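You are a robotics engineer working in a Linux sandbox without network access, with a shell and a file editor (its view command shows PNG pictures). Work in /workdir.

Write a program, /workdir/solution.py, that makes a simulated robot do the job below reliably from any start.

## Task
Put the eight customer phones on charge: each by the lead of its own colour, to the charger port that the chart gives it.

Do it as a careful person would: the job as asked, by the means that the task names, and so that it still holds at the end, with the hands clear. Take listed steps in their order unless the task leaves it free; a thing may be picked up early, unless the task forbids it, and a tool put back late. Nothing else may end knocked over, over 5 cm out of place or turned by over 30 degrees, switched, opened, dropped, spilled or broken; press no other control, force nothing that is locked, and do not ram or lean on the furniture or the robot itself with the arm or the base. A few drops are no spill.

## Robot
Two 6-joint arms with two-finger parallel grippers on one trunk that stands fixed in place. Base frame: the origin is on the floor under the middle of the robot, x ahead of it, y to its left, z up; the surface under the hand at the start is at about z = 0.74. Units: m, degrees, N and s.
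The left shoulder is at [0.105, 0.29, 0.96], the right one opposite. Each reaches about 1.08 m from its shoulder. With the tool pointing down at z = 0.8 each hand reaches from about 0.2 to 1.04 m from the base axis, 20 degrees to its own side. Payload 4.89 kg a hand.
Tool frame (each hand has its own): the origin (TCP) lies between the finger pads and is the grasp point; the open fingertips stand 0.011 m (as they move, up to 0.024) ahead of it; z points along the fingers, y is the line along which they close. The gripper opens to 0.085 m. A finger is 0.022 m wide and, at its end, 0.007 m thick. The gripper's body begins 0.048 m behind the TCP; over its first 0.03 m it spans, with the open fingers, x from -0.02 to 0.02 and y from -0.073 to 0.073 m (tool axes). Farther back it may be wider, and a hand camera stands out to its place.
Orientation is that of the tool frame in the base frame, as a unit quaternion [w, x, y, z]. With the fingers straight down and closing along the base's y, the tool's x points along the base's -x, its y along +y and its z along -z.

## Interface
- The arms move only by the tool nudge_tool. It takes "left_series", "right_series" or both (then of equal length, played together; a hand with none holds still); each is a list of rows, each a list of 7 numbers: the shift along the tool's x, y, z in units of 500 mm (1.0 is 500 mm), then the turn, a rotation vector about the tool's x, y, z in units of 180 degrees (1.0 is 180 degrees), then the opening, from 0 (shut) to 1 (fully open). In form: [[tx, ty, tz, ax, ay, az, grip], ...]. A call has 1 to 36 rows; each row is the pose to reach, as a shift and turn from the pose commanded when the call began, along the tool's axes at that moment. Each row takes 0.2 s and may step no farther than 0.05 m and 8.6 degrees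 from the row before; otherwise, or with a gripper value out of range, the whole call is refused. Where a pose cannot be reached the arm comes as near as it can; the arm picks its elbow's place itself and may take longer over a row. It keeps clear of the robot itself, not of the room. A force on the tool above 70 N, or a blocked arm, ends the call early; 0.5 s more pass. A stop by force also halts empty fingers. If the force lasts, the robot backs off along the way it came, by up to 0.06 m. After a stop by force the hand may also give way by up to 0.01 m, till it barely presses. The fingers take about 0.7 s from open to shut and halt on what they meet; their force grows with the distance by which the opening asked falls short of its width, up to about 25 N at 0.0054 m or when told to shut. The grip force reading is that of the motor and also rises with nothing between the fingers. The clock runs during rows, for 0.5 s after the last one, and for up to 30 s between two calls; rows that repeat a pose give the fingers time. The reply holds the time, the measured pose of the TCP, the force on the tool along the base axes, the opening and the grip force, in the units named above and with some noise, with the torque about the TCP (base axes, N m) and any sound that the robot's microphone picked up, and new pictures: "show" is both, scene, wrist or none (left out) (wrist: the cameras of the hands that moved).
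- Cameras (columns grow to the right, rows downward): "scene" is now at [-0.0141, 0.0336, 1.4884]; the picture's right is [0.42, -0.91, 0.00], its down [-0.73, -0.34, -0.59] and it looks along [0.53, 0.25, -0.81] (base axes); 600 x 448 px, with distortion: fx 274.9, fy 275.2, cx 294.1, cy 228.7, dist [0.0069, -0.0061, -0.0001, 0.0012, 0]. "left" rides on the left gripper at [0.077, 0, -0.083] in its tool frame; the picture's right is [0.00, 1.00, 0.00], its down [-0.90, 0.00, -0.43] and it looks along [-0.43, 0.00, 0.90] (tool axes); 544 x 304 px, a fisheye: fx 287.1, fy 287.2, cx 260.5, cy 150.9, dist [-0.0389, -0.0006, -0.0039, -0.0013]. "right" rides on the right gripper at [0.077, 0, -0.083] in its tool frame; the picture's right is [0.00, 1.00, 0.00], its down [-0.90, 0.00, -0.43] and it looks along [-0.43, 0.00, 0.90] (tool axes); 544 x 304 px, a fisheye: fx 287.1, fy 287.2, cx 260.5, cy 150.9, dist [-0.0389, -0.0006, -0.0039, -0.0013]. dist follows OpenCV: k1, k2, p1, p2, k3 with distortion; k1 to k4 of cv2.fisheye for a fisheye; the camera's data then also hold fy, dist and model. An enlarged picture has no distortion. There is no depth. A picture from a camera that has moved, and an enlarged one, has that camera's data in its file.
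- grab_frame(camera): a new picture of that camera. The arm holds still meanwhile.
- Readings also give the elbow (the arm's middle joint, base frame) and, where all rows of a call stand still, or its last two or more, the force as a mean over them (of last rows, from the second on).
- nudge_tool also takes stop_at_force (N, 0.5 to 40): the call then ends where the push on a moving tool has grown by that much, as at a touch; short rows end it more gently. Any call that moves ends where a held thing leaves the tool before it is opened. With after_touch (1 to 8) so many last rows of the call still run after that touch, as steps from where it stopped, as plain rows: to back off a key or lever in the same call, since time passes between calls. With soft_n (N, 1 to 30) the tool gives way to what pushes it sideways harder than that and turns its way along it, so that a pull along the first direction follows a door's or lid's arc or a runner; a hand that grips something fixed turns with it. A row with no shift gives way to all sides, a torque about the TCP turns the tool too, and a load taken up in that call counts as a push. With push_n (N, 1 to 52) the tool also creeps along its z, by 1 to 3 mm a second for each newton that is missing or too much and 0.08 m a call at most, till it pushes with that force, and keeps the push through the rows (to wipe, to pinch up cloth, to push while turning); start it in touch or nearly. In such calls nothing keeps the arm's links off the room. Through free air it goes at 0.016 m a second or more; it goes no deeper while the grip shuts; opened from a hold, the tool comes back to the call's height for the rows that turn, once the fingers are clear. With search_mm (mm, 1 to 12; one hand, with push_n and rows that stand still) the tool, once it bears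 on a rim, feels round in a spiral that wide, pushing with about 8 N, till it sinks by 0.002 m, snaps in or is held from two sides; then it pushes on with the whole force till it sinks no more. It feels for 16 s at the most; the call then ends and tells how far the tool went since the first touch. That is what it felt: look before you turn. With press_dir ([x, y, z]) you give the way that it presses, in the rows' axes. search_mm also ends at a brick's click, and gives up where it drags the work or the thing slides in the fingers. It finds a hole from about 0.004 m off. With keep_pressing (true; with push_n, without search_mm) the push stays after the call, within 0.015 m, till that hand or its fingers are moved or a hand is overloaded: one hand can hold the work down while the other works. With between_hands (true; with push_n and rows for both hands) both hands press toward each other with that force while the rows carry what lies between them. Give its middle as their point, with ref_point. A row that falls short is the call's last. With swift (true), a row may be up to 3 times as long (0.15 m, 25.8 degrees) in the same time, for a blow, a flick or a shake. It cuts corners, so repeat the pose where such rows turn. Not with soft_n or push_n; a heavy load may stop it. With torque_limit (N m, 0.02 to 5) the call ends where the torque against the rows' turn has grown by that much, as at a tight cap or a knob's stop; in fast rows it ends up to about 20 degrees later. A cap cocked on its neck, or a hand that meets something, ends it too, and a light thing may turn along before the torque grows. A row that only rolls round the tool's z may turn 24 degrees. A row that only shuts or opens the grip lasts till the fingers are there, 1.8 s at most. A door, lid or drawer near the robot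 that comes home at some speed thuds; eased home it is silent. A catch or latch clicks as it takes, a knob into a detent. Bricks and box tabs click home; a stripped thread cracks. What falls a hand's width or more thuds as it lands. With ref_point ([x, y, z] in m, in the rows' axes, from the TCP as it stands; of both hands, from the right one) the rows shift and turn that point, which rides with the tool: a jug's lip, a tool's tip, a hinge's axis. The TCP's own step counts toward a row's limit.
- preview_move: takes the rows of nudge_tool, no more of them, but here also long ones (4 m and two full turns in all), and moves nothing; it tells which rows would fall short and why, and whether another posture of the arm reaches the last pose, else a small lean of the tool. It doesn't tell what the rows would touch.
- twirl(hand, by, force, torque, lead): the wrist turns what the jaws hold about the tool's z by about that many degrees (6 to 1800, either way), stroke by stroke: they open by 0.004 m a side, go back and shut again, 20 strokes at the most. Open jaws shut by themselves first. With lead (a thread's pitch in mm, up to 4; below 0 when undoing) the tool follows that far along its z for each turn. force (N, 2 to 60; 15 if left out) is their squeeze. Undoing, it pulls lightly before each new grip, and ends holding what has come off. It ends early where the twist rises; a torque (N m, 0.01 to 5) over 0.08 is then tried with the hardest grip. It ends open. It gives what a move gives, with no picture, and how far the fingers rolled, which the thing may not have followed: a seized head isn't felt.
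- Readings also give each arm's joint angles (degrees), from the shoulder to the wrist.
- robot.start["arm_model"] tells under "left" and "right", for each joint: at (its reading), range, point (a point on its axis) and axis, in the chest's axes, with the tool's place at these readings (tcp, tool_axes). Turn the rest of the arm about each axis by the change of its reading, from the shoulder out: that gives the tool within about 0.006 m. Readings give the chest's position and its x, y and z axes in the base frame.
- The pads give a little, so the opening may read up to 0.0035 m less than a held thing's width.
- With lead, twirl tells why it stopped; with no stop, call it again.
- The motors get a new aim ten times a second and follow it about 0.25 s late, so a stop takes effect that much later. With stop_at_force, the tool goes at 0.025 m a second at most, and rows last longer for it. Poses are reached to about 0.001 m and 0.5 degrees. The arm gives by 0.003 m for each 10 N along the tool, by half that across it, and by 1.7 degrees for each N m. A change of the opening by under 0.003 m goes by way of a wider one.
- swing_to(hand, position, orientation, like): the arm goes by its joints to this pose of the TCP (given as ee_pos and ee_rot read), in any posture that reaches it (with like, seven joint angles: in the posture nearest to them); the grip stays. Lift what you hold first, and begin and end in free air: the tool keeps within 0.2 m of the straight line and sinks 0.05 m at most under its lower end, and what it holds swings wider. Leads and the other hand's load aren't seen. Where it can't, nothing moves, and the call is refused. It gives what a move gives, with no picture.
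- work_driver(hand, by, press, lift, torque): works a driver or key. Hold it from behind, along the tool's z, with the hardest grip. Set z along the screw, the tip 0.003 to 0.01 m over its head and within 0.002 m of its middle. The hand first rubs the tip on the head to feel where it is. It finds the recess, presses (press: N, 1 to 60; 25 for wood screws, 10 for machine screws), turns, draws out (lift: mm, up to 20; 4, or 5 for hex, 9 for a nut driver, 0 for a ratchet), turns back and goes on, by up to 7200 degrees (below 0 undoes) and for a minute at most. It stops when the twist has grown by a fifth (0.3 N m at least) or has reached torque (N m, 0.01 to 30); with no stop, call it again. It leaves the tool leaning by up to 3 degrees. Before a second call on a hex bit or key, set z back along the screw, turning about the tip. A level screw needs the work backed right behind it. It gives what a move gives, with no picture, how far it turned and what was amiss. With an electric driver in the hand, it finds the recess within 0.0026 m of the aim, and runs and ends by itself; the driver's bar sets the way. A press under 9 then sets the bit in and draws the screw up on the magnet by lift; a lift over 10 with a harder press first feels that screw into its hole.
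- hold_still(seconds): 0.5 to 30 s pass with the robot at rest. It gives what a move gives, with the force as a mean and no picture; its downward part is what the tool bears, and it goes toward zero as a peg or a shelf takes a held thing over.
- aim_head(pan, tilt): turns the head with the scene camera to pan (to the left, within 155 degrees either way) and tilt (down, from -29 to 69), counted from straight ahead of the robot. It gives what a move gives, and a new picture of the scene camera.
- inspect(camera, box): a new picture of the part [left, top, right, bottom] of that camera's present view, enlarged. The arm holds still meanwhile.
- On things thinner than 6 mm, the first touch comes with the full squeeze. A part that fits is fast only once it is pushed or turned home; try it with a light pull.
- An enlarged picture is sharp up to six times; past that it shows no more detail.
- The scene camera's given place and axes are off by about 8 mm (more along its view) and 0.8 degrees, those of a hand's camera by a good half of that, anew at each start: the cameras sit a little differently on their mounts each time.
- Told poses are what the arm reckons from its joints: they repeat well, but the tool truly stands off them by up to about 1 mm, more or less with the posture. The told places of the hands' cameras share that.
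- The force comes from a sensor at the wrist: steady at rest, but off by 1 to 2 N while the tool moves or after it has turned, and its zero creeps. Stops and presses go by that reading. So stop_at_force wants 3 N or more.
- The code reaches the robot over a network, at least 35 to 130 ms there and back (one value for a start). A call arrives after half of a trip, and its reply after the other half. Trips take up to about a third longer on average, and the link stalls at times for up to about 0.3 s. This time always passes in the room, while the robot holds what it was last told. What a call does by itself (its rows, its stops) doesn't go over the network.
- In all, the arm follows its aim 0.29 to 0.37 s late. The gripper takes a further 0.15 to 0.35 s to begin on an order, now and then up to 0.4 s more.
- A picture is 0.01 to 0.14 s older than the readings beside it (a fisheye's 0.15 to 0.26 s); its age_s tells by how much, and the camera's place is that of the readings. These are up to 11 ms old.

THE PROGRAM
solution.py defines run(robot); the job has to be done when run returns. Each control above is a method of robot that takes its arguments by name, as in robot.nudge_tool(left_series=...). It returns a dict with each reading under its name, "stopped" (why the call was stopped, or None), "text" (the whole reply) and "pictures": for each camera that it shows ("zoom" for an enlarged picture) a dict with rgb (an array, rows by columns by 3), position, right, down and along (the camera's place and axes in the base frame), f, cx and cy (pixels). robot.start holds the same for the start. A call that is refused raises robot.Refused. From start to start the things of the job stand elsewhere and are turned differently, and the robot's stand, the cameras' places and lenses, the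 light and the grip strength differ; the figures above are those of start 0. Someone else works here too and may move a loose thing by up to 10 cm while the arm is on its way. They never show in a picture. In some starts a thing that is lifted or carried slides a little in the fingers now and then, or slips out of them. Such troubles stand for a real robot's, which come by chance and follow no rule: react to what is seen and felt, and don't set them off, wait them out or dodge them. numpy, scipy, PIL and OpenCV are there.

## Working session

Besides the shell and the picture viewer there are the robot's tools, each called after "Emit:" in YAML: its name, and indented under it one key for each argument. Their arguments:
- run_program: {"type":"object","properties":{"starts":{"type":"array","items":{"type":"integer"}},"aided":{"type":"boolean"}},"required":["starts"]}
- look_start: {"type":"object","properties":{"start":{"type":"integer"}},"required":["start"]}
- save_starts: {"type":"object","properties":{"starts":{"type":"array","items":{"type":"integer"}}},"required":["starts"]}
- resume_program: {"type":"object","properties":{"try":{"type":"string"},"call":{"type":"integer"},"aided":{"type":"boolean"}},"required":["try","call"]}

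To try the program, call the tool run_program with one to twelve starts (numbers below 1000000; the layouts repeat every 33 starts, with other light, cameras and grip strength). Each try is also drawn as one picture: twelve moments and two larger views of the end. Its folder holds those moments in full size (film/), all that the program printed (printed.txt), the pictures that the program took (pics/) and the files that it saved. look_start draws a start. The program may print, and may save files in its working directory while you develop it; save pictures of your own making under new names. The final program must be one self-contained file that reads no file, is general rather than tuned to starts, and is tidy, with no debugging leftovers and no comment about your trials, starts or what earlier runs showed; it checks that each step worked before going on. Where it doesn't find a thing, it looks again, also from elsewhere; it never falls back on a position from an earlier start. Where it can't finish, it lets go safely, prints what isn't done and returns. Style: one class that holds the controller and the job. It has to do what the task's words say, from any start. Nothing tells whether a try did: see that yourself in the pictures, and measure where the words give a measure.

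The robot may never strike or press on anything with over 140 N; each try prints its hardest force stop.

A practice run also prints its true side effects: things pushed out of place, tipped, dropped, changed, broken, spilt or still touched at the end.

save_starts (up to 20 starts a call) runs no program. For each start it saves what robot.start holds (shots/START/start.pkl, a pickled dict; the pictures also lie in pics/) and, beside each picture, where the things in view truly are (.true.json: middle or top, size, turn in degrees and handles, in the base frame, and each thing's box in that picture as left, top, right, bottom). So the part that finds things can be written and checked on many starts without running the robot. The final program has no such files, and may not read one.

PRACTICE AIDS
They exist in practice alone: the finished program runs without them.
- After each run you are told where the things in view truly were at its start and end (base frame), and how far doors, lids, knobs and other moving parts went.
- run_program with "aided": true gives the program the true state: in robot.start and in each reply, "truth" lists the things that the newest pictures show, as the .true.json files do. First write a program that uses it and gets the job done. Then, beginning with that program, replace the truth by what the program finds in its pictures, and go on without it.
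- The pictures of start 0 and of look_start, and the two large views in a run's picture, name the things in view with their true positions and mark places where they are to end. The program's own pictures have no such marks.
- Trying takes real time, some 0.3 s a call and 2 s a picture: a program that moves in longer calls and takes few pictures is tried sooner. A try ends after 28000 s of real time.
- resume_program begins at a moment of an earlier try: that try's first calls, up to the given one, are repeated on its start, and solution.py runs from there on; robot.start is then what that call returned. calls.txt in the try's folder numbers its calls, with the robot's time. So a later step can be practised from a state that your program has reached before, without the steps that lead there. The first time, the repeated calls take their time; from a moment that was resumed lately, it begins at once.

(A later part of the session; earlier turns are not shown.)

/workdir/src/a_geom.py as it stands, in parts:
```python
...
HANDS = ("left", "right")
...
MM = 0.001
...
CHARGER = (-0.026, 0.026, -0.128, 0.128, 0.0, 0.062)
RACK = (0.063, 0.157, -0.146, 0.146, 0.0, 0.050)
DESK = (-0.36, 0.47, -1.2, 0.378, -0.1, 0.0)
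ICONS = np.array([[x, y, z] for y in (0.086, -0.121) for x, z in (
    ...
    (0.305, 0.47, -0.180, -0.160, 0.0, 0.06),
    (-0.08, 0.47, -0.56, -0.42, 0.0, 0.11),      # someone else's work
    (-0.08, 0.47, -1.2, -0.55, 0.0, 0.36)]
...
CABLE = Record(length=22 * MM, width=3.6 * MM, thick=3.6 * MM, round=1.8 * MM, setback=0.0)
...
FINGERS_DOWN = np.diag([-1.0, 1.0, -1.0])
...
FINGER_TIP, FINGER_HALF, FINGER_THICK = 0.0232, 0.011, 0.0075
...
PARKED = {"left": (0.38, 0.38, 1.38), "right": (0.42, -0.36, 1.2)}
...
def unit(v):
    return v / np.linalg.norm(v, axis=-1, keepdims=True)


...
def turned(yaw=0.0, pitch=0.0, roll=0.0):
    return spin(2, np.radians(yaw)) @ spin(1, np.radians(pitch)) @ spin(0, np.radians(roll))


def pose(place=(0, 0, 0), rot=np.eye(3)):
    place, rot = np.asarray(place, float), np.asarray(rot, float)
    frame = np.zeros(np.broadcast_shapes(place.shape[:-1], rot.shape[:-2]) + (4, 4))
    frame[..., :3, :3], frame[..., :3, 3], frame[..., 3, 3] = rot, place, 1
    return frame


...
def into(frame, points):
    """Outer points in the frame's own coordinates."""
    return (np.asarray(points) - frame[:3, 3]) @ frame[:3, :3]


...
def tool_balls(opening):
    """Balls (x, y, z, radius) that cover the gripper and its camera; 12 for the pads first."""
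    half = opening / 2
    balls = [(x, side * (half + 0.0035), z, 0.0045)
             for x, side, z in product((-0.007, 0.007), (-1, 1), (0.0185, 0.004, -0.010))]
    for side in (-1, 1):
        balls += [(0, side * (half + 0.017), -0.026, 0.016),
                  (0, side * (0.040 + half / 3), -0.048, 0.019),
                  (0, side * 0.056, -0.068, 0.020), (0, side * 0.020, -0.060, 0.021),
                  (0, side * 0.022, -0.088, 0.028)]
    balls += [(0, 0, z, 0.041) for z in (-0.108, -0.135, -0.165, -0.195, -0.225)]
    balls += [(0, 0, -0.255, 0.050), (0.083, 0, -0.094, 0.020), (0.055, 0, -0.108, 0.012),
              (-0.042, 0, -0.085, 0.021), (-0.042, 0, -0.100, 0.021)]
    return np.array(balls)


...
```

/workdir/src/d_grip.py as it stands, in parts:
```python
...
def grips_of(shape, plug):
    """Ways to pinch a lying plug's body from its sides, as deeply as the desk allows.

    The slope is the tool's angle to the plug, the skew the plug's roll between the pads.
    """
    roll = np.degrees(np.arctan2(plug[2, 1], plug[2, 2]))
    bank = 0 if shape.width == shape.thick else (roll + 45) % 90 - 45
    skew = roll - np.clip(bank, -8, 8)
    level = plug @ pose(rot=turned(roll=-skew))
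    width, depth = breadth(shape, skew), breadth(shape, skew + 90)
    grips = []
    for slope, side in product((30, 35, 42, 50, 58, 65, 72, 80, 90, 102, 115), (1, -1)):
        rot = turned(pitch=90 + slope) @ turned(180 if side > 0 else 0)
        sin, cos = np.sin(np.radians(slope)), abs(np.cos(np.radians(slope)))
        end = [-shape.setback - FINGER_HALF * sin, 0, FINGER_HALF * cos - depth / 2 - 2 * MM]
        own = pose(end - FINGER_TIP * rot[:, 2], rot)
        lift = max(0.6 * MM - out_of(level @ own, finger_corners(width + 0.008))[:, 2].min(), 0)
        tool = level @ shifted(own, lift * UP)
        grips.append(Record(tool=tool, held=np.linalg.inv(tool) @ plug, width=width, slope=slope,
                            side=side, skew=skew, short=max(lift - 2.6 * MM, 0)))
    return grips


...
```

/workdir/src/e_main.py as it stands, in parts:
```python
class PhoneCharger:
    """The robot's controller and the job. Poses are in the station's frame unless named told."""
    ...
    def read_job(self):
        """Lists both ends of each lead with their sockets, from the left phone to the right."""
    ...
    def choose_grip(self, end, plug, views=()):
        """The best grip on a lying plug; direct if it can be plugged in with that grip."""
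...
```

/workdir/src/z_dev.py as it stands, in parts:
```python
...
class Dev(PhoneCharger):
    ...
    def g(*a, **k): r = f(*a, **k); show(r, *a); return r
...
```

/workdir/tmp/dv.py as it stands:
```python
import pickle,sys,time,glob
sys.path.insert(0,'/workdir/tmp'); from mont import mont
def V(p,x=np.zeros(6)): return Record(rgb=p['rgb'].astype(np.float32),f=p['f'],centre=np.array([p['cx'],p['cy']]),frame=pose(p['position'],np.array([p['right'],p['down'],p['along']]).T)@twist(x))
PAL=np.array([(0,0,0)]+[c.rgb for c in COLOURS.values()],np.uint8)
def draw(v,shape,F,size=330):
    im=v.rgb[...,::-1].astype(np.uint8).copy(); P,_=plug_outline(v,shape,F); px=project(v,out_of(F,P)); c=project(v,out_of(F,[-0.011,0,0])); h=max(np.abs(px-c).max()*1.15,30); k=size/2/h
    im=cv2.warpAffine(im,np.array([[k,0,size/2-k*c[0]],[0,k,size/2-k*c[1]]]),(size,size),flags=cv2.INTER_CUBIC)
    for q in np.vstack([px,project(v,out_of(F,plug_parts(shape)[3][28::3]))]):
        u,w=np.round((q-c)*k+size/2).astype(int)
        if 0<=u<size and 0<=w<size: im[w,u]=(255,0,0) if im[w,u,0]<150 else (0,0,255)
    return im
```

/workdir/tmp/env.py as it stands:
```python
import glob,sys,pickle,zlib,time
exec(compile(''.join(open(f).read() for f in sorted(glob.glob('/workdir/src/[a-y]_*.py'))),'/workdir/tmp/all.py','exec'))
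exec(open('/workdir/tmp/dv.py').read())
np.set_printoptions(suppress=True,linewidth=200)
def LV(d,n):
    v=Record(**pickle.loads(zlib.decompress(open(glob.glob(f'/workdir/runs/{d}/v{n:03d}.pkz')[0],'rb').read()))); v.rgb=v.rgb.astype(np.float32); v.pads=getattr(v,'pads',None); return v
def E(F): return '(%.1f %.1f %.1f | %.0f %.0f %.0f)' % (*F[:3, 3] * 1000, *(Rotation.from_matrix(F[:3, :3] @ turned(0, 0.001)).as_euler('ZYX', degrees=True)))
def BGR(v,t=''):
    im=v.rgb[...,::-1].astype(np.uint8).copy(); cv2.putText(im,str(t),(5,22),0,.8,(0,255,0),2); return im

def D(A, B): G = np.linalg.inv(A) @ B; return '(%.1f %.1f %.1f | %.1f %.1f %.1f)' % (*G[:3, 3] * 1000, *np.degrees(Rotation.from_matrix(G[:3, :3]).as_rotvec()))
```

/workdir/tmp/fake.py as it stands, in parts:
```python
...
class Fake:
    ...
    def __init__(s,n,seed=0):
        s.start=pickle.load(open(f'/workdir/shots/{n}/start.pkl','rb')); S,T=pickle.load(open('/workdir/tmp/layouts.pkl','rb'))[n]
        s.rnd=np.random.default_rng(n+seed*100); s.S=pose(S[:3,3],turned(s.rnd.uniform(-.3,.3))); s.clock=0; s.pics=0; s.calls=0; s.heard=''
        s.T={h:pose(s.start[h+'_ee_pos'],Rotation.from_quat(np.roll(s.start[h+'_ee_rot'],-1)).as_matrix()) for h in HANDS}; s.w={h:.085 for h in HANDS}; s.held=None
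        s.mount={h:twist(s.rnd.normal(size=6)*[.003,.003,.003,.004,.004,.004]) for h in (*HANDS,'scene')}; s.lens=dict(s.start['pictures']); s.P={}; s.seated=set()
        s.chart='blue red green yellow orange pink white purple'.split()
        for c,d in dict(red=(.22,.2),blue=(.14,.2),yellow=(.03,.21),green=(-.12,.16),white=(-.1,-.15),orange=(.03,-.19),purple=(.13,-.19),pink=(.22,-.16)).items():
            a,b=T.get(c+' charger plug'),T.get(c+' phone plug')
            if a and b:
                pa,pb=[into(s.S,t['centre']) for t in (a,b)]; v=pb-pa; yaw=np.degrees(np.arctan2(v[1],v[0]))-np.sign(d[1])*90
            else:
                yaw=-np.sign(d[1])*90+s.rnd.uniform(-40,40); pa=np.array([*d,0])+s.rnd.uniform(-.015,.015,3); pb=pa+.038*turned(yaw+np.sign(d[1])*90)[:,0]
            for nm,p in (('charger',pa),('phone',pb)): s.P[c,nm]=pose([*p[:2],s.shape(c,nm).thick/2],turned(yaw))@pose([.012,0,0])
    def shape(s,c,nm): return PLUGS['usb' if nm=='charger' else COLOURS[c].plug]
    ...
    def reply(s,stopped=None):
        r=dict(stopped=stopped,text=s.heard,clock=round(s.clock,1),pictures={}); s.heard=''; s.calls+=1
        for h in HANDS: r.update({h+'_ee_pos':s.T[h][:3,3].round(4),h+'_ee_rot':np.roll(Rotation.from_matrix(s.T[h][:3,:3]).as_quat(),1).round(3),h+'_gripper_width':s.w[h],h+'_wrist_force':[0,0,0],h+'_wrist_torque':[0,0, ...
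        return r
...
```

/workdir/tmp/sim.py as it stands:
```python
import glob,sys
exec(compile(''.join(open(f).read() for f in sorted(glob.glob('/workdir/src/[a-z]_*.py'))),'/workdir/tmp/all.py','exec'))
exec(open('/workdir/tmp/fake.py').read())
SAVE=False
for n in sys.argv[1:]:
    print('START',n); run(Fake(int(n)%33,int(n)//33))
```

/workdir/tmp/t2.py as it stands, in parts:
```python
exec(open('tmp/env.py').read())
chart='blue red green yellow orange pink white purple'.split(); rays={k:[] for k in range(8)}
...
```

```bash
cd /workdir && python - <<'EOF'
p='src/a_geom.py'; s=open(p).read()
old=s[s.index('DESK = ('):s.index('    (-0.08, 0.47, -0.56')]
new='''DESK = (-0.36, 0.47, -1.2, 0.388, -0.1, 0.0)
ICONS = np.array([[0.396 - 0.023 * i, y, 0.250 - 0.051 * i]
                  for y in (0.083, -0.119) for i in range(4)])
WALLS = [(-2.0, 2.0, 0.388, 2.0, -1.0, 2.0), (0.46, 2.0, -2.0, 2.0, -1.0, 2.0)]
CHART = [(0.284 + 0.45 * low, 0.47, -0.217, 0.217, low, high)
         for low, high in ((0.058, 0.09), (0.09, 0.13), (0.13, 0.2), (0.2, 0.4))]
FURNITURE = [
    CHARGER, RACK, *CHART,
    (-0.012, 0.012, -0.144, 0.144, 0.0, 0.008),  # the charger's lugs
    (0.307, 0.47, 0.162, 0.178, 0.0, 0.06),      # the chart's feet
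    (0.307, 0.47, -0.178, -0.162, 0.0, 0.06),
'''
s=s.replace(old,new).replace("(0, side * 0.056, -0.068, 0.020)","(0, side * (0.045 + half / 4), -0.068, 0.020)")
open(p,'w').write(s)
EOF
cat > tmp/t3.py <<'EOF'
exec(open('tmp/env.py').read()); exec(open('tmp/fake.py').read())
for n in range(33):
    f=Fake(n); j=PhoneCharger(f); j.station=dict.fromkeys(j.station,f.S)
    for h in HANDS: f.T[h]=pose(PARKED[h],FINGERS_DOWN)
    j.reading=f.reply(); j.read_job(); out=[]; T=pickle.load(open('/workdir/tmp/layouts.pkl','rb'))[n][1]
    for e in j.ends[::2]:
        if e.colour+' lead' not in T: continue
        C=into(f.S,T[e.colour+' lead']['corners']); C[:,2]=.0018
        side=np.linalg.norm(np.roll(C,-1,0)-C,axis=1)
        if side[0]<side[1]: C=np.roll(C,-1,0)
        if abs(C[0,1]+C[3,1])>abs(C[1,1]+C[2,1]): C=C[[1,0,3,2]]
        if C[0,0]>C[3,0]: C=C[::-1]
        gs=[]
        for end,a,b in ((e,C[0],C[1]),(e.other,C[3],C[2])):
            d=unit(a-b); t=T.get(f'{e.colour} {end.name} plug'); c=into(f.S,t['centre']) if t else a+.02*d
            if t and np.linalg.norm(c-a)<.03: d=unit((c-a)*[1,1,0])
            gs.append(j.choose_grip(end,pose([*(c+.012*d)[:2],end.shape.thick/2],turned(np.degrees(np.arctan2(d[1],d[0]))))))
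        if gs[0] and gs[0].short<2*MM and gs[0].hand=='left': continue
        m=''
        if not any(gs):
            cable=Record(name='cable',shape=CABLE,other=e)
            for a,b,sh in ((C[0],C[1],np.linspace(.1,.8,8)),(C[1],C[2],[.5]),(C[2],C[3],np.linspace(.2,.9,8))):
                for t in sh:
                    d=b-a; g=j.choose_grip(cable,pose(a+t*d,turned(np.degrees(np.arctan2(d[1],d[0]))+180*(d[1]<0)))@pose([.011,0,0])); m+=g.hand[0] if g else '.'
                m+=' '
        out.append('%s(%.2f %.2f):%s %s'%(e.colour[:2],*C[0,:2],'/'.join('%s%d~%.0f'%(g.hand[0],g.slope,g.short*1000) if g else '-' for g in gs),m))
    print(n,f.S[:2,3].round(2),*out)
EOF
python tmp/t3.py
```

```text
0 [0.53 0.2 ]
1 [0.68 0.25]
2 [0.63 0.2 ]
3 [0.68 0.2 ]
4 [0.53 0.3 ] bl(0.18 0.14):-/l90~0 
5 [0.53 0.3 ]
6 [0.63 0.25] ye(0.12 0.18):-/l90~0 
7 [0.58 0.3 ] re(0.30 0.14):-/- ........ . ........  ye(-0.03 0.15):-/- llllllll . llllllll  wh(-0.04 -0.15):-/- llllllll l llllllll 
8 [0.68 0.3 ] bl(0.18 0.10):-/l90~0 
9 [0.58 0.25] bl(0.11 0.20):-/- llllllll . llllllll 
10 [0.53 0.3 ] re(0.25 0.14):-/- .......l . ........  bl(0.11 0.19):-/- llllllll . llllllll 
11 [0.58 0.2 ] re(0.21 0.11):-/l90~0 
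12 [0.63 0.35]
13 [0.58 0.25] bl(0.12 0.20):-/l90~0 
14 [0.53 0.25] bl(0.10 0.13):-/- ..l.llll l lllll.l.  ye(0.02 0.15):-/l72~0 
15 [0.53 0.25] ye(0.10 0.19):-/l90~0 
16 [0.63 0.25] re(0.18 0.09):-/l90~0 
17 [0.63 0.25] bl(0.13 0.21):-/l90~0 
18 [0.53 0.25] bl(0.17 0.17):-/l90~0 
19 [0.63 0.2 ] ye(0.07 0.21):-/- llllllll . llllllll 
20 [0.63 0.3 ]
21 [0.53 0.35]
22 [0.63 0.2 ]
23 [0.63 0.35]
24 [0.63 0.2 ] bl(0.20 0.17):-/l90~0 
25 [0.53 0.2 ] bl(0.19 0.15):-/l90~0 
26 [0.53 0.2 ] re(0.26 0.18):-/- ....llll . ........ 
27 [0.53 0.25] re(0.28 0.19):-/- .....lll . ........ 
28 [0.63 0.2 ] re(0.24 0.21):-/- llllllll . llll....  bl(0.20 0.10):-/l90~0  ye(0.10 0.21):-/- llllllll . llllllll 
29 [0.58 0.35] re(0.20 0.11):-/l80~0 
30 [0.53 0.2 ] re(0.20 0.16):-/l90~0 
31 [0.58 0.25]
32 [0.58 0.3 ]
```

```bash
cd /workdir && python - <<'EOF'
p='src/d_grip.py'; s=open(p).read()
s=s.replace("skew = roll - np.clip(bank, -8, 8)","skew = roll - 7 * np.sign(bank) * (abs(bank) > 7)")
s=s.replace("(30, 35, 42, 50, 58, 65, 72, 80, 90, 102, 115)","(30, 35, 42, 50, 58, 65, 72, 80, 90, 101, 112, 123, 135)")
s=s.replace("        end = [-shape.setback - FINGER_HALF * sin, 0,","        setback = shape.setback + np.clip(slope - 90, 0, 25) / 5 * MM\n        end = [-setback - FINGER_HALF * sin, 0,")
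open(p,'w').write(s)
EOF
sed -i 's/^for n in range(33):/for n in map(int,sys.argv[1:]):/' tmp/t3.py; python tmp/t3.py 7 10 26 27 28 9 14
python tmp/sim.py 1 12 > tmp/o.txt; grep -E "START|END|TROUBLE|GRIP phone|FAILED|Error|landing" tmp/o.txt | cut -c1-200
```

```text
7 [0.58 0.3 ] re(0.30 0.14):-/- ........ . ........  ye(-0.03 0.15):-/- llllllll . lllllll.  wh(-0.04 -0.15):-/- llllllll l llllllll 
10 [0.53 0.3 ] re(0.25 0.14):-/- .......l . ........  bl(0.11 0.19):-/- llllllll . llllllll 
26 [0.53 0.2 ] re(0.26 0.18):-/- ....llll . ........ 
27 [0.53 0.25] re(0.28 0.19):-/- .....lll . ........ 
28 [0.63 0.2 ] re(0.24 0.21):-/- llllllll . llll....  bl(0.20 0.10):-/l90~0  ye(0.10 0.21):-/- llllllll . llllllll 
9 [0.58 0.25] bl(0.11 0.20):-/- llllllll . llllllll 
14 [0.53 0.25] bl(0.10 0.13):-/- ..l.llll l lllll...  ye(0.02 0.15):-/l72~0 
START 1
[39 61 5] landing 190
[51 81 6] GRIP phone left direct 0 slope 80 side 1 width 13 open 27 crowd -0.01 short 0.0 skew -2 cost 7.3
[64 98 7] GRIP phone left direct 1 slope 42 side 1 width 13 open 27 crowd -0.01 short 0.0 skew 0 cost 0.2
[92 155 10] landing 190
[104 177 11] GRIP phone left direct 0 slope 80 side 1 width 8 open 22 crowd -0.01 short 0.0 skew 90 cost 7.3
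[117 193 12] GRIP phone left direct 1 slope 50 side 1 width 13 open 27 crowd -0.01 short 0.0 skew -2 cost 1.1
[145 249 15] landing 190
[157 270 17] GRIP phone left direct 1 slope 58 side 1 width 10 open 24 crowd -0.01 short 0.0 skew -1 cost 3.1
[173 299 19] landing 190
[185 322 20] GRIP phone left direct 0 slope 80 side 1 width 13 open 27 crowd -0.01 short 0.0 skew -2 cost 7.3
[198 338 21] GRIP phone left direct 1 slope 42 side 1 width 13 open 27 crowd -0.01 short 0.0 skew 0 cost 0.7
[214 364 23] landing 190
[227 394 24] GRIP phone left direct 1 slope 58 side 1 width 8 open 22 crowd -0.01 short 0.0 skew 90 cost 6.0
[243 422 26] landing 190
[256 446 27] GRIP phone left direct 0 slope 80 side 1 width 10 open 24 crowd -0.01 short 0.0 skew -1 cost 7.3
[269 463 28] GRIP phone left direct 1 slope 58 side 1 width 10 open 24 crowd -0.01 short 0.0 skew -1 cost 1.5
[301 518 31] landing 190
[314 551 33] GRIP phone left direct 1 slope 58 side 1 width 13 open 27 crowd -0.01 short 0.0 skew -2 cost 2.2
[330 580 34] landing 190
[343 606 35] GRIP phone left direct 0 slope 80 side 1 width 8 open 22 crowd -0.01 short 0.0 skew 90 cost 7.3
[356 624 37] GRIP phone left direct 1 slope 42 side 1 width 13 open 27 crowd -0.01 short 0.0 skew 0 cost 1.8
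[366 645 37] END seated 16 pics 91 real 37 lay:reph lay:blph lay:grph lay:orph lay:piph
START 12
[39 59 5] landing 190
[52 89 6] GRIP phone left direct 0 slope 80 side 1 width 13 open 27 crowd -0.01 short 0.0 skew 0 cost 7.3
[65 106 7] GRIP phone left direct 1 slope 42 side 1 width 13 open 27 crowd -0.01 short 0.0 skew 0 cost 0.2
[93 155 10] landing 190
[105 178 11] GRIP phone left direct 1 slope 72 side 1 width 8 open 22 crowd -0.01 short 0.0 skew 90 cost 7.2
[132 226 14] landing 190
[145 256 15] GRIP phone left direct 0 slope 80 side 1 width 10 open 24 crowd -0.01 short 0.0 skew 91 cost 7.3
[158 273 17] GRIP phone left direct 1 slope 42 side 1 width 10 open 24 crowd -0.01 short 0.0 skew 1 cost 0.2
[174 301 19] landing 180
[186 323 20] GRIP phone left direct 0 slope 80 side 1 width 13 open 27 crowd -0.01 short 0.0 skew 0 cost 7.3
[199 340 22] GRIP phone left direct 1 slope 42 side 1 width 13 open 27 crowd -0.01 short 0.0 skew 0 cost 1.5
[215 369 23] landing 190
[228 393 25] GRIP phone left direct 1 slope 58 side 1 width 13 open 27 crowd -0.01 short 0.0 skew -1 cost 0.9
[248 429 27] landing 190
[261 453 29] GRIP phone left direct 1 slope 58 side 1 width 10 open 24 crowd -0.01 short 0.0 skew 89 cost 2.5
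[279 485 30] landing 190
[292 510 31] GRIP phone left direct 1 slope 72 side 1 width 13 open 27 crowd -0.01 short 0.0 skew 0 cost 1.4
[320 563 34] landing 190
[332 586 36] GRIP phone left direct 1 slope 72 side 1 width 13 open 27 crowd -0.01 short 0.0 skew 0 cost 1.7
[342 608 36] END seated 16 pics 86 real 36 lay:reph lay:yeph lay:grph
```

```bash
cd /workdir; ls; ls src tmp; wc src/*; cat mk.sh; cat tmp/main.py; cat tmp/lg.sh; cat tmp/env.py
```

```text
mk.sh
pics
runs
shots
solution.py
src
start0
tmp
src:
a_geom.py
b_vis.py
c_plug.py
d_grip.py
e_main.py
z_dev.py

tmp:
a.png
all.py
b.png
ba.py
ba2.py
base.py
dv.py
env.py
fake.py
kin.py
layouts.pkl
lg.sh
lib.py
main.py
mont.py
o.txt
o2.txt
pm.py
rect.py
sim.py
t1.py
t2.py
t3.py
t4.py
t5.py
  244  1654 11202 src/a_geom.py
  160   872  7711 src/b_vis.py
  256  1905 14444 src/c_plug.py
   64   425  2936 src/d_grip.py
  762  4347 39900 src/e_main.py
   71   618  5061 src/z_dev.py
 1557  9821 81254 total
cd /workdir; cat src/[a-z]_*.py > tmp/all.py; cat tmp/all.py "$@" > solution.py; python -m py_compile solution.py; rm -rf __pycache__
LIMIT = 400
def main(job):
    job.prepare()
    for end in job.ends[:4]:
        if not job.plug_in(end): break
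        job.look(np.array([0.02, 0.09, 0.1]), 0.2, 'scene')
    job.park(); job.look(np.array([0.02, 0.09, 0.1]), 0.2, 'scene')
# compact log view
f=$1; shift
grep -v adjust /workdir/runs/$f/log.txt | sed -E 's/stopped in row ([0-9]+) \((left|right) hand\): /S\1 /g; s/the force on the tool changed by as much as was asked/force/g; s/; the commanded pose now lies on the row.s line, as far along as the tool got//g; s/; the commanded pose is now the measured one//g; s/it sank and bears again, or is held from two sides/sank/g; s/the (left|right) tool went since the first touch/went/; s/  +/ /g' | cut -c1-230
import glob,sys,pickle,zlib,time
exec(compile(''.join(open(f).read() for f in sorted(glob.glob('/workdir/src/[a-y]_*.py'))),'/workdir/tmp/all.py','exec'))
exec(open('/workdir/tmp/dv.py').read())
np.set_printoptions(suppress=True,linewidth=200)
def LV(d,n):
    v=Record(**pickle.loads(zlib.decompress(open(glob.glob(f'/workdir/runs/{d}/v{n:03d}.pkz')[0],'rb').read()))); v.rgb=v.rgb.astype(np.float32); v.pads=getattr(v,'pads',None); return v
def E(F): return '(%.1f %.1f %.1f | %.0f %.0f %.0f)' % (*F[:3, 3] * 1000, *(Rotation.from_matrix(F[:3, :3] @ turned(0, 0.001)).as_euler('ZYX', degrees=True)))
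def BGR(v,t=''):
    im=v.rgb[...,::-1].astype(np.uint8).copy(); cv2.putText(im,str(t),(5,22),0,.8,(0,255,0),2); return im

def D(A, B): G = np.linalg.inv(A) @ B; return '(%.1f %.1f %.1f | %.1f %.1f %.1f)' % (*G[:3, 3] * 1000, *np.degrees(Rotation.from_matrix(G[:3, :3]).as_rotvec()))
```

```bash
cd /workdir; cat src/a_geom.py src/b_vis.py
```

```text
"""Puts eight phones on charge, each by its own lead, to the port that the chart names."""
from contextlib import suppress
from itertools import product
from types import SimpleNamespace as Record

import cv2
import numpy as np
from scipy import ndimage
from scipy.optimize import least_squares, linear_sum_assignment
from scipy.spatial import cKDTree
from scipy.spatial.transform import Rotation

HANDS = ("left", "right")
UP = np.array([0.0, 0.0, 1.0])
MM = 0.001

# The charging station in its own frame: the origin is on the desk under the middle of the
# row of ports, x runs toward the rack, y to the left. Boxes are (x0, x1, y0, y1, z0, z1).
DESK_HEIGHT = 0.74
PORTS = np.array([[0.0, 0.105 - 0.030 * i, 0.062] for i in range(8)])
LAMPS = PORTS + [0.017, 0.0, -0.0004]
SLOTS = np.array([[0.110, 0.119 - 0.034 * i, 0.0] for i in range(8)])
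CHARGER = (-0.026, 0.026, -0.128, 0.128, 0.0, 0.062)
RACK = (0.063, 0.157, -0.146, 0.146, 0.0, 0.050)
DESK = (-0.36, 0.47, -1.2, 0.388, -0.1, 0.0)
ICONS = np.array([[0.396 - 0.023 * i, y, 0.250 - 0.051 * i]
                  for y in (0.083, -0.119) for i in range(4)])
WALLS = [(-2.0, 2.0, 0.388, 2.0, -1.0, 2.0), (0.46, 2.0, -2.0, 2.0, -1.0, 2.0)]
CHART = [(0.284 + 0.45 * low, 0.47, -0.217, 0.217, low, high)
         for low, high in ((0.058, 0.09), (0.09, 0.13), (0.13, 0.2), (0.2, 0.4))]
FURNITURE = [
    CHARGER, RACK, *CHART,
    (-0.012, 0.012, -0.144, 0.144, 0.0, 0.008),  # the charger's lugs
    (0.307, 0.47, 0.162, 0.178, 0.0, 0.06),      # the chart's feet
    (0.307, 0.47, -0.178, -0.162, 0.0, 0.06),
    (-0.08, 0.47, -0.56, -0.42, 0.0, 0.11),      # someone else's work
    (-0.08, 0.47, -1.2, -0.55, 0.0, 0.36)]
SEARCH_SPOTS = np.array([[x, y, 0.0] for x, y in (
    (0.19, 0.21), (-0.09, 0.21), (-0.19, 0.0), (-0.08, -0.24), (0.19, -0.23), (0.25, 0.0),
    (-0.26, 0.24), (-0.26, -0.27))])

# Plugs in their own frame: the origin is the middle of the body's front face, x runs toward
# the metal tip, y along the wide side. The tip's sections are (x, width, thickness, rounding);
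# the fingers stay behind the front face by the setback.
PLUGS = {
    "usb": Record(
        length=24 * MM, width=17 * MM, thick=9 * MM, round=3 * MM, setback=3 * MM,
        tip=MM * np.array([(0, 12, 4.5, 0.1), (7, 12, 4.5, 0.1), (8.95, 10.7, 2.6, 0.1)])),
    "flat": Record(
        length=22 * MM, width=13 * MM, thick=7.8 * MM, round=2.55 * MM, setback=1.8 * MM,
        tip=MM * np.array([(0, 8.3, 2.6, 1), (6.35, 8.3, 2.6, 1), (6.65, 7.7, 2, 0.7)])),
    "barrel": Record(
        length=22 * MM, width=10 * MM, thick=10 * MM, round=3.6 * MM, setback=1.8 * MM,
        tip=MM * np.array([(0, 5.5, 5.5, 2.75), (8.5, 5.5, 5.5, 2.75), (9, 4.5, 4.5, 2.25)])),
}
SLEEVE = Record(length=9 * MM, wide=3.43 * MM, narrow=2.42 * MM)
CABLE = Record(length=22 * MM, width=3.6 * MM, thick=3.6 * MM, round=1.8 * MM, setback=0.0)

# For each colour: its look beside WOOD, its phone's plug, height and half width.
WOOD = (160, 122, 86)
COLOURS = {
    "red": Record(rgb=(205, 58, 52), plug="flat", height=0.1405, half=0.036),
    "blue": Record(rgb=(58, 100, 195), plug="flat", height=0.1445, half=0.036),
    "yellow": Record(rgb=(215, 180, 48), plug="barrel", height=0.1225, half=0.026),
    "green": Record(rgb=(55, 145, 72), plug="flat", height=0.1405, half=0.036),
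    "white": Record(rgb=(225, 222, 220), plug="flat", height=0.1445, half=0.036),
    "orange": Record(rgb=(222, 118, 52), plug="barrel", height=0.1225, half=0.026),
    "purple": Record(rgb=(125, 70, 172), plug="flat", height=0.1405, half=0.036),
    "pink": Record(rgb=(232, 145, 180), plug="flat", height=0.1445, half=0.036),
}

# The right arm; the left one is its mirror image.
ARM_BASE = np.array([0.06, -0.42, 0.96])
UPPER_ARM, FOREARM, WRIST_SIDE, WRIST_AHEAD, TOOL_LENGTH = 0.425, 0.392, 0.134, 0.1, 0.2421
JOINT_LOW = np.radians([-165, -90, 9, -60, 18, -171])
JOINT_HIGH = np.radians([165, 108, 158, 268, 162, 171])
MIRROR = np.diag([1.0, -1.0, 1.0])
FINGERS_DOWN = np.diag([-1.0, 1.0, -1.0])
FULL_OPENING = 0.085
FINGER_TIP, FINGER_HALF, FINGER_THICK = 0.0232, 0.011, 0.0075
HAND_CAMERA = np.array([0.077, 0.0, -0.083])
HAND_CAMERA_AXES = np.array([[0.0, -0.903, -0.4297], [1.0, 0.0, 0.0], [0.0, -0.4297, 0.903]])
TRUNK = [(-0.3, 0.15, -0.5, 0.5, 0.0, 0.81), (-0.3, 0.09, -0.1, 0.1, 0.0, 1.6)]
PARKED = {"left": (0.38, 0.38, 1.38), "right": (0.42, -0.36, 1.2)}


# ---------------------------------------------------------------- geometry and kinematics

def unit(v):
    return v / np.linalg.norm(v, axis=-1, keepdims=True)


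def spin(axis, angle):
    """Rotation matrices about a coordinate axis, by angles in radians."""
    angle = np.asarray(angle, float)
    i, j = (axis + 1) % 3, (axis + 2) % 3
    rot = np.zeros(angle.shape + (3, 3))
    rot[..., axis, axis] = 1
    rot[..., i, i] = rot[..., j, j] = np.cos(angle)
    rot[..., j, i] = np.sin(angle)
    rot[..., i, j] = -np.sin(angle)
    return rot


def turned(yaw=0.0, pitch=0.0, roll=0.0):
    return spin(2, np.radians(yaw)) @ spin(1, np.radians(pitch)) @ spin(0, np.radians(roll))


def pose(place=(0, 0, 0), rot=np.eye(3)):
    place, rot = np.asarray(place, float), np.asarray(rot, float)
    frame = np.zeros(np.broadcast_shapes(place.shape[:-1], rot.shape[:-2]) + (4, 4))
    frame[..., :3, :3], frame[..., :3, 3], frame[..., 3, 3] = rot, place, 1
    return frame


def twist(six):
    """The pose given by a shift and a rotation vector."""
    six = np.asarray(six, float)
    return pose(six[..., :3], Rotation.from_rotvec(six[..., 3:]).as_matrix())


def shifted(frame, by):
    return pose(by) @ frame


def into(frame, points):
    """Outer points in the frame's own coordinates."""
    return (np.asarray(points) - frame[:3, 3]) @ frame[:3, :3]


def out_of(frame, points):
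    return np.asarray(points) @ frame[:3, :3].T + frame[:3, 3]


def carried(frames, points):
    """The same points in each of many frames."""
    return points @ np.swapaxes(frames[..., :3, :3], -1, -2) + frames[..., None, :3, 3]


def apart(a, b):
    """The distance and the angle (degrees) between two poses."""
    turn = Rotation.from_matrix(a[:3, :3].T @ b[:3, :3]).magnitude()
    return np.linalg.norm(a[:3, 3] - b[:3, 3]), np.degrees(turn)


def forward(hand, joints):
    q1, q2, q3, q4, q5, q6 = np.moveaxis(joints, -1, 0)
    nod = q2 + q3 - q4
    wrist = np.stack([
        UPPER_ARM * np.sin(q2) + FOREARM * np.sin(q2 + q3) + WRIST_AHEAD * np.cos(nod),
        np.full_like(q1, WRIST_SIDE),
        UPPER_ARM * np.cos(q2) + FOREARM * np.cos(q2 + q3) - WRIST_AHEAD * np.sin(nod)], -1)
    rot = spin(2, q1) @ spin(1, nod) @ spin(0, np.pi / 2 - q5) @ FINGERS_DOWN @ spin(2, q6)
    place = ARM_BASE + (spin(2, q1) @ wrist[..., None])[..., 0] + TOOL_LENGTH * rot[..., 2]
    return pose(place @ MIRROR, MIRROR @ rot @ MIRROR) if hand == "left" else pose(place, rot)


def inverse(hand, frames):
    """Joint angles for tool poses, elbow up and wrist unflipped; NaN where out of reach."""
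    place, rot = frames[..., :3, 3], frames[..., :3, :3]
    if hand == "left":
        place, rot = place @ MIRROR, MIRROR @ rot @ MIRROR
    x, y, z = np.moveaxis(place - TOOL_LENGTH * rot[..., 2] - ARM_BASE, -1, 0)
    with np.errstate(invalid="ignore"):
        q1 = np.arctan2(y, x) - np.arcsin(WRIST_SIDE / np.hypot(x, y))
        rot = spin(2, -q1) @ rot
        lean, nod = np.arcsin(rot[..., 1, 2]), np.arctan2(-rot[..., 0, 2], -rot[..., 2, 2])
        roll = FINGERS_DOWN @ spin(0, -lean) @ spin(1, -nod) @ rot
        out = np.sqrt(x * x + y * y - WRIST_SIDE ** 2) - WRIST_AHEAD * np.cos(nod)
        up = z + WRIST_AHEAD * np.sin(nod)
        q3 = np.arccos((out ** 2 + up ** 2 - UPPER_ARM ** 2 - FOREARM ** 2)
                       / (2 * UPPER_ARM * FOREARM))
        q2 = (np.arctan2(out, up)
              - np.arctan2(FOREARM * np.sin(q3), UPPER_ARM + FOREARM * np.cos(q3)))
    return np.stack([q1, q2, q3, q2 + q3 - nod, np.pi / 2 - lean,
                     np.arctan2(roll[..., 1, 0], roll[..., 0, 0])], -1)


def tool_balls(opening):
    """Balls (x, y, z, radius) that cover the gripper and its camera; 12 for the pads first."""
    half = opening / 2
    balls = [(x, side * (half + 0.0035), z, 0.0045)
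             for x, side, z in product((-0.007, 0.007), (-1, 1), (0.0185, 0.004, -0.010))]
    for side in (-1, 1):
        balls += [(0, side * (half + 0.017), -0.026, 0.016),
                  (0, side * (0.040 + half / 3), -0.048, 0.019),
                  (0, side * (0.045 + half / 4), -0.068, 0.020), (0, side * 0.020, -0.060, 0.021),
                  (0, side * 0.022, -0.088, 0.028)]
    balls += [(0, 0, z, 0.041) for z in (-0.108, -0.135, -0.165, -0.195, -0.225)]
    balls += [(0, 0, -0.255, 0.050), (0.083, 0, -0.094, 0.020), (0.055, 0, -0.108, 0.012),
              (-0.042, 0, -0.085, 0.021), (-0.042, 0, -0.100, 0.021)]
    return np.array(balls)


def arm_balls(hand, joints):
    """Balls that cover the arm's links: 8 for the wrist first. Gives centres and radii."""
    q1, q2, q3, q4 = np.moveaxis(joints[..., :4], -1, 0)
    base = spin(2, q1)
    side = base[..., 1]
    upper, fore, ahead = ((base @ spin(1, q))[..., 2]
                          for q in (q2, q2 + q3, q2 + q3 - q4 + np.pi / 2))
    elbow = UPPER_ARM * upper + 0.007 * side
    wrist = elbow + FOREARM * fore
    balls = [(wrist + s * side, 0.044) for s in (-0.018, 0.02, 0.055, 0.09)]
    balls += [(wrist + 0.127 * side + s * ahead, 0.044) for s in (-0.018, 0.02, 0.05, 0.08)]
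    balls += [(elbow + s * fore, 0.044) for s in np.linspace(0.06, 0.35, 7)]
    balls += [(elbow + s * side, 0.062) for s in (0.015, 0.08, 0.145)]
    balls += [(0.138 * side + s * upper, 0.062) for s in np.linspace(0, 0.36, 6)]
    balls += [(0.07 * side, 0.065)] + [(0 * side - s * UP, 0.075) for s in (0, 0.07, 0.14)]
    centres = np.stack([centre for centre, _ in balls], -2) + ARM_BASE
    return centres @ MIRROR if hand == "left" else centres, np.array([r for _, r in balls])


def box_distance(points, boxes):
    """The distance from each point to the nearest of the boxes, negative inside."""
    x, y, z = np.moveaxis(np.asarray(points, np.float32), -1, 0).copy()
    nearest = np.ones_like(x)
    for x0, x1, y0, y1, z0, z1 in np.asarray(boxes, np.float32):
        gaps = np.maximum(x0 - x, x - x1), np.maximum(y0 - y, y - y1), np.maximum(z0 - z, z - z1)
        outside = np.sqrt(sum(np.maximum(gap, 0) ** 2 for gap in gaps))
        nearest = np.minimum(nearest, outside + np.minimum(np.maximum.reduce(gaps), 0))
    return nearest


def ball_distance(centres, radii, others, other_radii):
    """The least gap between two sets of balls."""
    square = ((centres ** 2).sum(-1)[..., None] + (others ** 2).sum(-1)[..., None, :]
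              - 2 * centres @ np.swapaxes(others, -1, -2))
    return (np.sqrt(abs(square)) - radii[:, None] - other_radii).min((-1, -2))


def box_at(point, half_x, half_y, below, above):
    x, y, z = point
    return x - half_x, x + half_x, y - half_y, y + half_y, z - below, z + above


def box_corners(box):
    return np.array(list(product(box[0:2], box[2:4], box[4:6])))


def grid(*axes):
    return np.stack(np.meshgrid(*axes, indexing="ij"), -1).reshape(-1, len(axes))


# ---------------------------------------------------------------- pictures

def project(view, points):
    local = into(view.frame, points)
    return view.centre + view.f * local[..., :2] / np.maximum(local[..., 2:], 0.005)


def on_level(view, pixels, height):
    """Where the rays through these pixels meet a level plane."""
    flat = (np.asarray(pixels, float) - view.centre) / view.f
    rays = np.concatenate([flat, np.ones_like(flat[..., :1])], -1) @ view.frame[:3, :3].T
    return view.frame[:3, 3] + rays * (height - view.frame[2, 3]) / np.minimum(rays[..., 2:], -0.01)


def pixels_per_mm(view, point):
    return view.f * MM / max(into(view.frame, point)[2], 0.03)


def sample(image, pixels, outside=0.0):
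    """The image's values at pixel positions of any shape."""
    flat = np.asarray(pixels, np.float32).reshape(-1, 2)
    padded = np.resize(flat, (-(-len(flat) // 512), 512, 2))
    values = cv2.remap(image, padded, None, cv2.INTER_LINEAR, borderValue=(outside,) * 4)
    return values.reshape(-1, *image.shape[2:])[:len(flat)].reshape(
        np.shape(pixels)[:-1] + image.shape[2:])


def in_picture(view, pixels, margin=2):
    size = np.array(view.rgb.shape[1::-1])
    return ((pixels > margin) & (pixels < size - 1 - margin)).all(-1)


def tint(rgb):
    """Logarithmic colour: red against green, blue against green, and brightness."""
    log = np.log(np.asarray(rgb, np.float32) + 8)
    return np.stack([log[..., 0] - log[..., 1], log[..., 2] - log[..., 1], log.mean(-1)], -1)


def find_station(view):
    """The station's rough pose: a grey box on bare wood with a row of gaudy phones behind."""
    colours = tint(cv2.GaussianBlur(view.rgb, (0, 0), 1.0))
    desk = project(view, grid(np.linspace(0.4, 0.6, 20), np.linspace(-0.3, 0.5, 40), [DESK_HEIGHT]))
    off = colours - np.median(sample(colours, desk[in_picture(view, desk)]), 0)
    unlike_wood = np.linalg.norm(off[..., :2], axis=-1)
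    unlike_grey = np.linalg.norm(off[..., :2] + tint(WOOD)[:2], axis=-1)
    along = np.linspace(-0.12, 0.12, 25)
    features = (
        (np.clip(-off[..., 2] / 0.6, 0, 1), grid([-0.026], along, [0.008, 0.025, 0.055])),
        (np.clip((unlike_wood - unlike_grey) / 0.2, 0, 1), grid([-0.015, 0.015], along, [0.062])),
        (np.clip(np.minimum(unlike_wood, unlike_grey) / 0.4, 0, 1),
         grid([0.078, 0.11], along, [0.12, 0.14])),
        (np.clip(1 - unlike_wood / 0.3, 0, 1), grid([-0.045, -0.06], along, [0.0])),
        (np.clip(1 - unlike_wood / 0.3, 0, 1), grid([-0.026], [-0.15, 0.145], [0.02, 0.04, 0.06])))
    places = grid(np.arange(0.35, 0.9, 0.005), np.arange(-0.2, 0.55, 0.005), [DESK_HEIGHT])
    best, found = 0.0, None
    for yaw in range(-12, 13, 3):
        score = sum(sample(image.astype(np.float32),
                           project(view, places[:, None] + points @ turned(yaw).T)).mean(1)
                    for image, points in features) / len(features)
        if score.max() > best:
            best, found = score.max(), pose(places[score.argmax()], turned(yaw))
    return found, best


def lens_pixel(lens, ray):
    """The pixel of a camera's plain picture that looks along a ray in the camera's axes."""
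    side = np.hypot(*ray[:2]) + 1e-9
    radius = side / ray[2]
    if "fisheye" in lens.get("model", ""):
        angle = np.arctan2(side, ray[2])
        radius = angle * np.polyval([*lens["dist"][::-1], 1], angle ** 2)
    return np.array([lens["cx"], lens["cy"]]) + lens["f"] * radius * ray[:2] / side


def view_of(picture):
    told = pose(picture["position"], np.array([picture[k] for k in ("right", "down", "along")]).T)
    return Record(rgb=np.asarray(picture["rgb"], np.float32), f=picture["f"], told=told, frame=told,
                  centre=np.array([picture["cx"], picture["cy"]]), pads=None)


def name_colours(view, points, slack):
    """Which of the eight colours is at each of eight points, and the worst mismatch."""
    wanted = tint([colour.rgb for colour in COLOURS.values()])
    tints = tint(cv2.GaussianBlur(view.rgb, (0, 0), 1.0))
    steps = np.linspace(-slack, slack, 21) / MM * pixels_per_mm(view, points.mean(0))
    answers = []
    for seen in sample(tints, project(view, points) + grid(steps, steps)[:, None]):
        unlike = np.linalg.norm(
            ((seen - seen.mean(0))[:, None] - (wanted - wanted.mean(0))) * [1, 1, 0.5], axis=-1)
        pairs = linear_sum_assignment(unlike ** 2)
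        answers.append((unlike[pairs].max(), [list(COLOURS)[k] for k in pairs[1]]))
    return min(answers)[::-1]


def hidden_pixels(view, solids):
    """Where these solids, given by their corners, hide the desk, or where the desk has ended."""
    hidden = np.zeros(view.rgb.shape[:2], np.uint8)
    for corners in solids:
        if into(view.frame, corners)[:, 2].max() > 0.02:
            cv2.fillConvexPoly(hidden, cv2.convexHull(project(view, corners).astype(np.int32)), 1)
    spots = on_level(view, np.dstack(np.indices(hidden.shape)[::-1]), 0.0)
    return (cv2.dilate(hidden, np.ones((5, 5))) > 0) | (box_distance(spots, [DESK]) > MM)


def find_lamps(view, height):
    """The pixels of all small bright green dots."""
    size = view.f * 0.0028 / np.linalg.norm(
        on_level(view, np.array(view.rgb.shape[1::-1]) / 2, height) - view.frame[:3, 3])
    reach = int(max(5, size * 1.2))
    smooth = cv2.GaussianBlur(view.rgb, (0, 0), reach / 5)
    green = smooth[..., 1] - (smooth[..., 0] + smooth[..., 2]) / 2
    kernel = np.ones((2 * reach + 1,) * 2, np.uint8)
    dots = cv2.morphologyEx(green, cv2.MORPH_TOPHAT, kernel)
    found = []
    for row, col in zip(*np.nonzero((dots == cv2.dilate(dots, kernel)) & (dots > 12) & (green > 8))):
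        patch = dots[max(row - reach, 0):row + reach + 1, max(col - reach, 0):col + reach + 1]
        if patch.shape != kernel.shape:
            continue
        patch = np.clip(patch - 0.4 * dots[row, col], 0, None)
        if not (patch[[0, -1]].any() or patch[:, [0, -1]].any()):
            found.append(np.array(ndimage.center_of_mass(patch))[::-1] + [col - reach, row - reach])
    return np.array(found).reshape(-1, 2)


def match_lamp_row(view, pixels, rough):
    """The station's pose from a picture that shows all eight lamps, or None."""
    points = on_level(view, pixels, rough[2, 3] + LAMPS[0, 2])
    for first, last in product(points, points):
        row = first - last
        if abs(np.linalg.norm(row) - 0.21) < 0.012 and unit(row) @ rough[:3, 1] > 0.9:
            if cKDTree(points).query(np.linspace(first, last, 8))[0].max() < 0.003:
                rot = spin(2, np.arctan2(-row[0], row[1]))
                return pose((first + last) / 2 - rot @ LAMPS.mean(0), rot)
    return None


def match_lamps(view, pixels, station):
    """The lamps that lie near the found dots, and these dots."""
    gap, nearest = cKDTree(LAMPS).query(
        into(station, on_level(view, pixels, station[2, 3] + LAMPS[0, 2])))
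    return LAMPS[nearest[gap < 0.012]], pixels[gap < 0.012]


def adjust(sightings, station):
    """The station's pose and the camera's offset on its mount that best explain the lamps."""
    def solution(x):
        return station @ pose(x[:3] * MM, turned(x[3])), twist(x[4:] * np.repeat([0.003, 0.005], 3))

    def misses(x):
        place, mount = solution(x)
        return np.concatenate([0.1 * x[4:]] + [
            (project(Record(f=view.f, centre=view.centre, frame=view.told @ mount),
                     out_of(place, lamps)) - pixels).ravel()
            / pixels_per_mm(view, out_of(station, lamps.mean(0)))
            for view, lamps, pixels in sightings])

    fit = least_squares(misses, np.zeros(10), loss="soft_l1", f_scale=0.3)
    return *solution(fit.x), np.median(abs(fit.fun[6:]))
```

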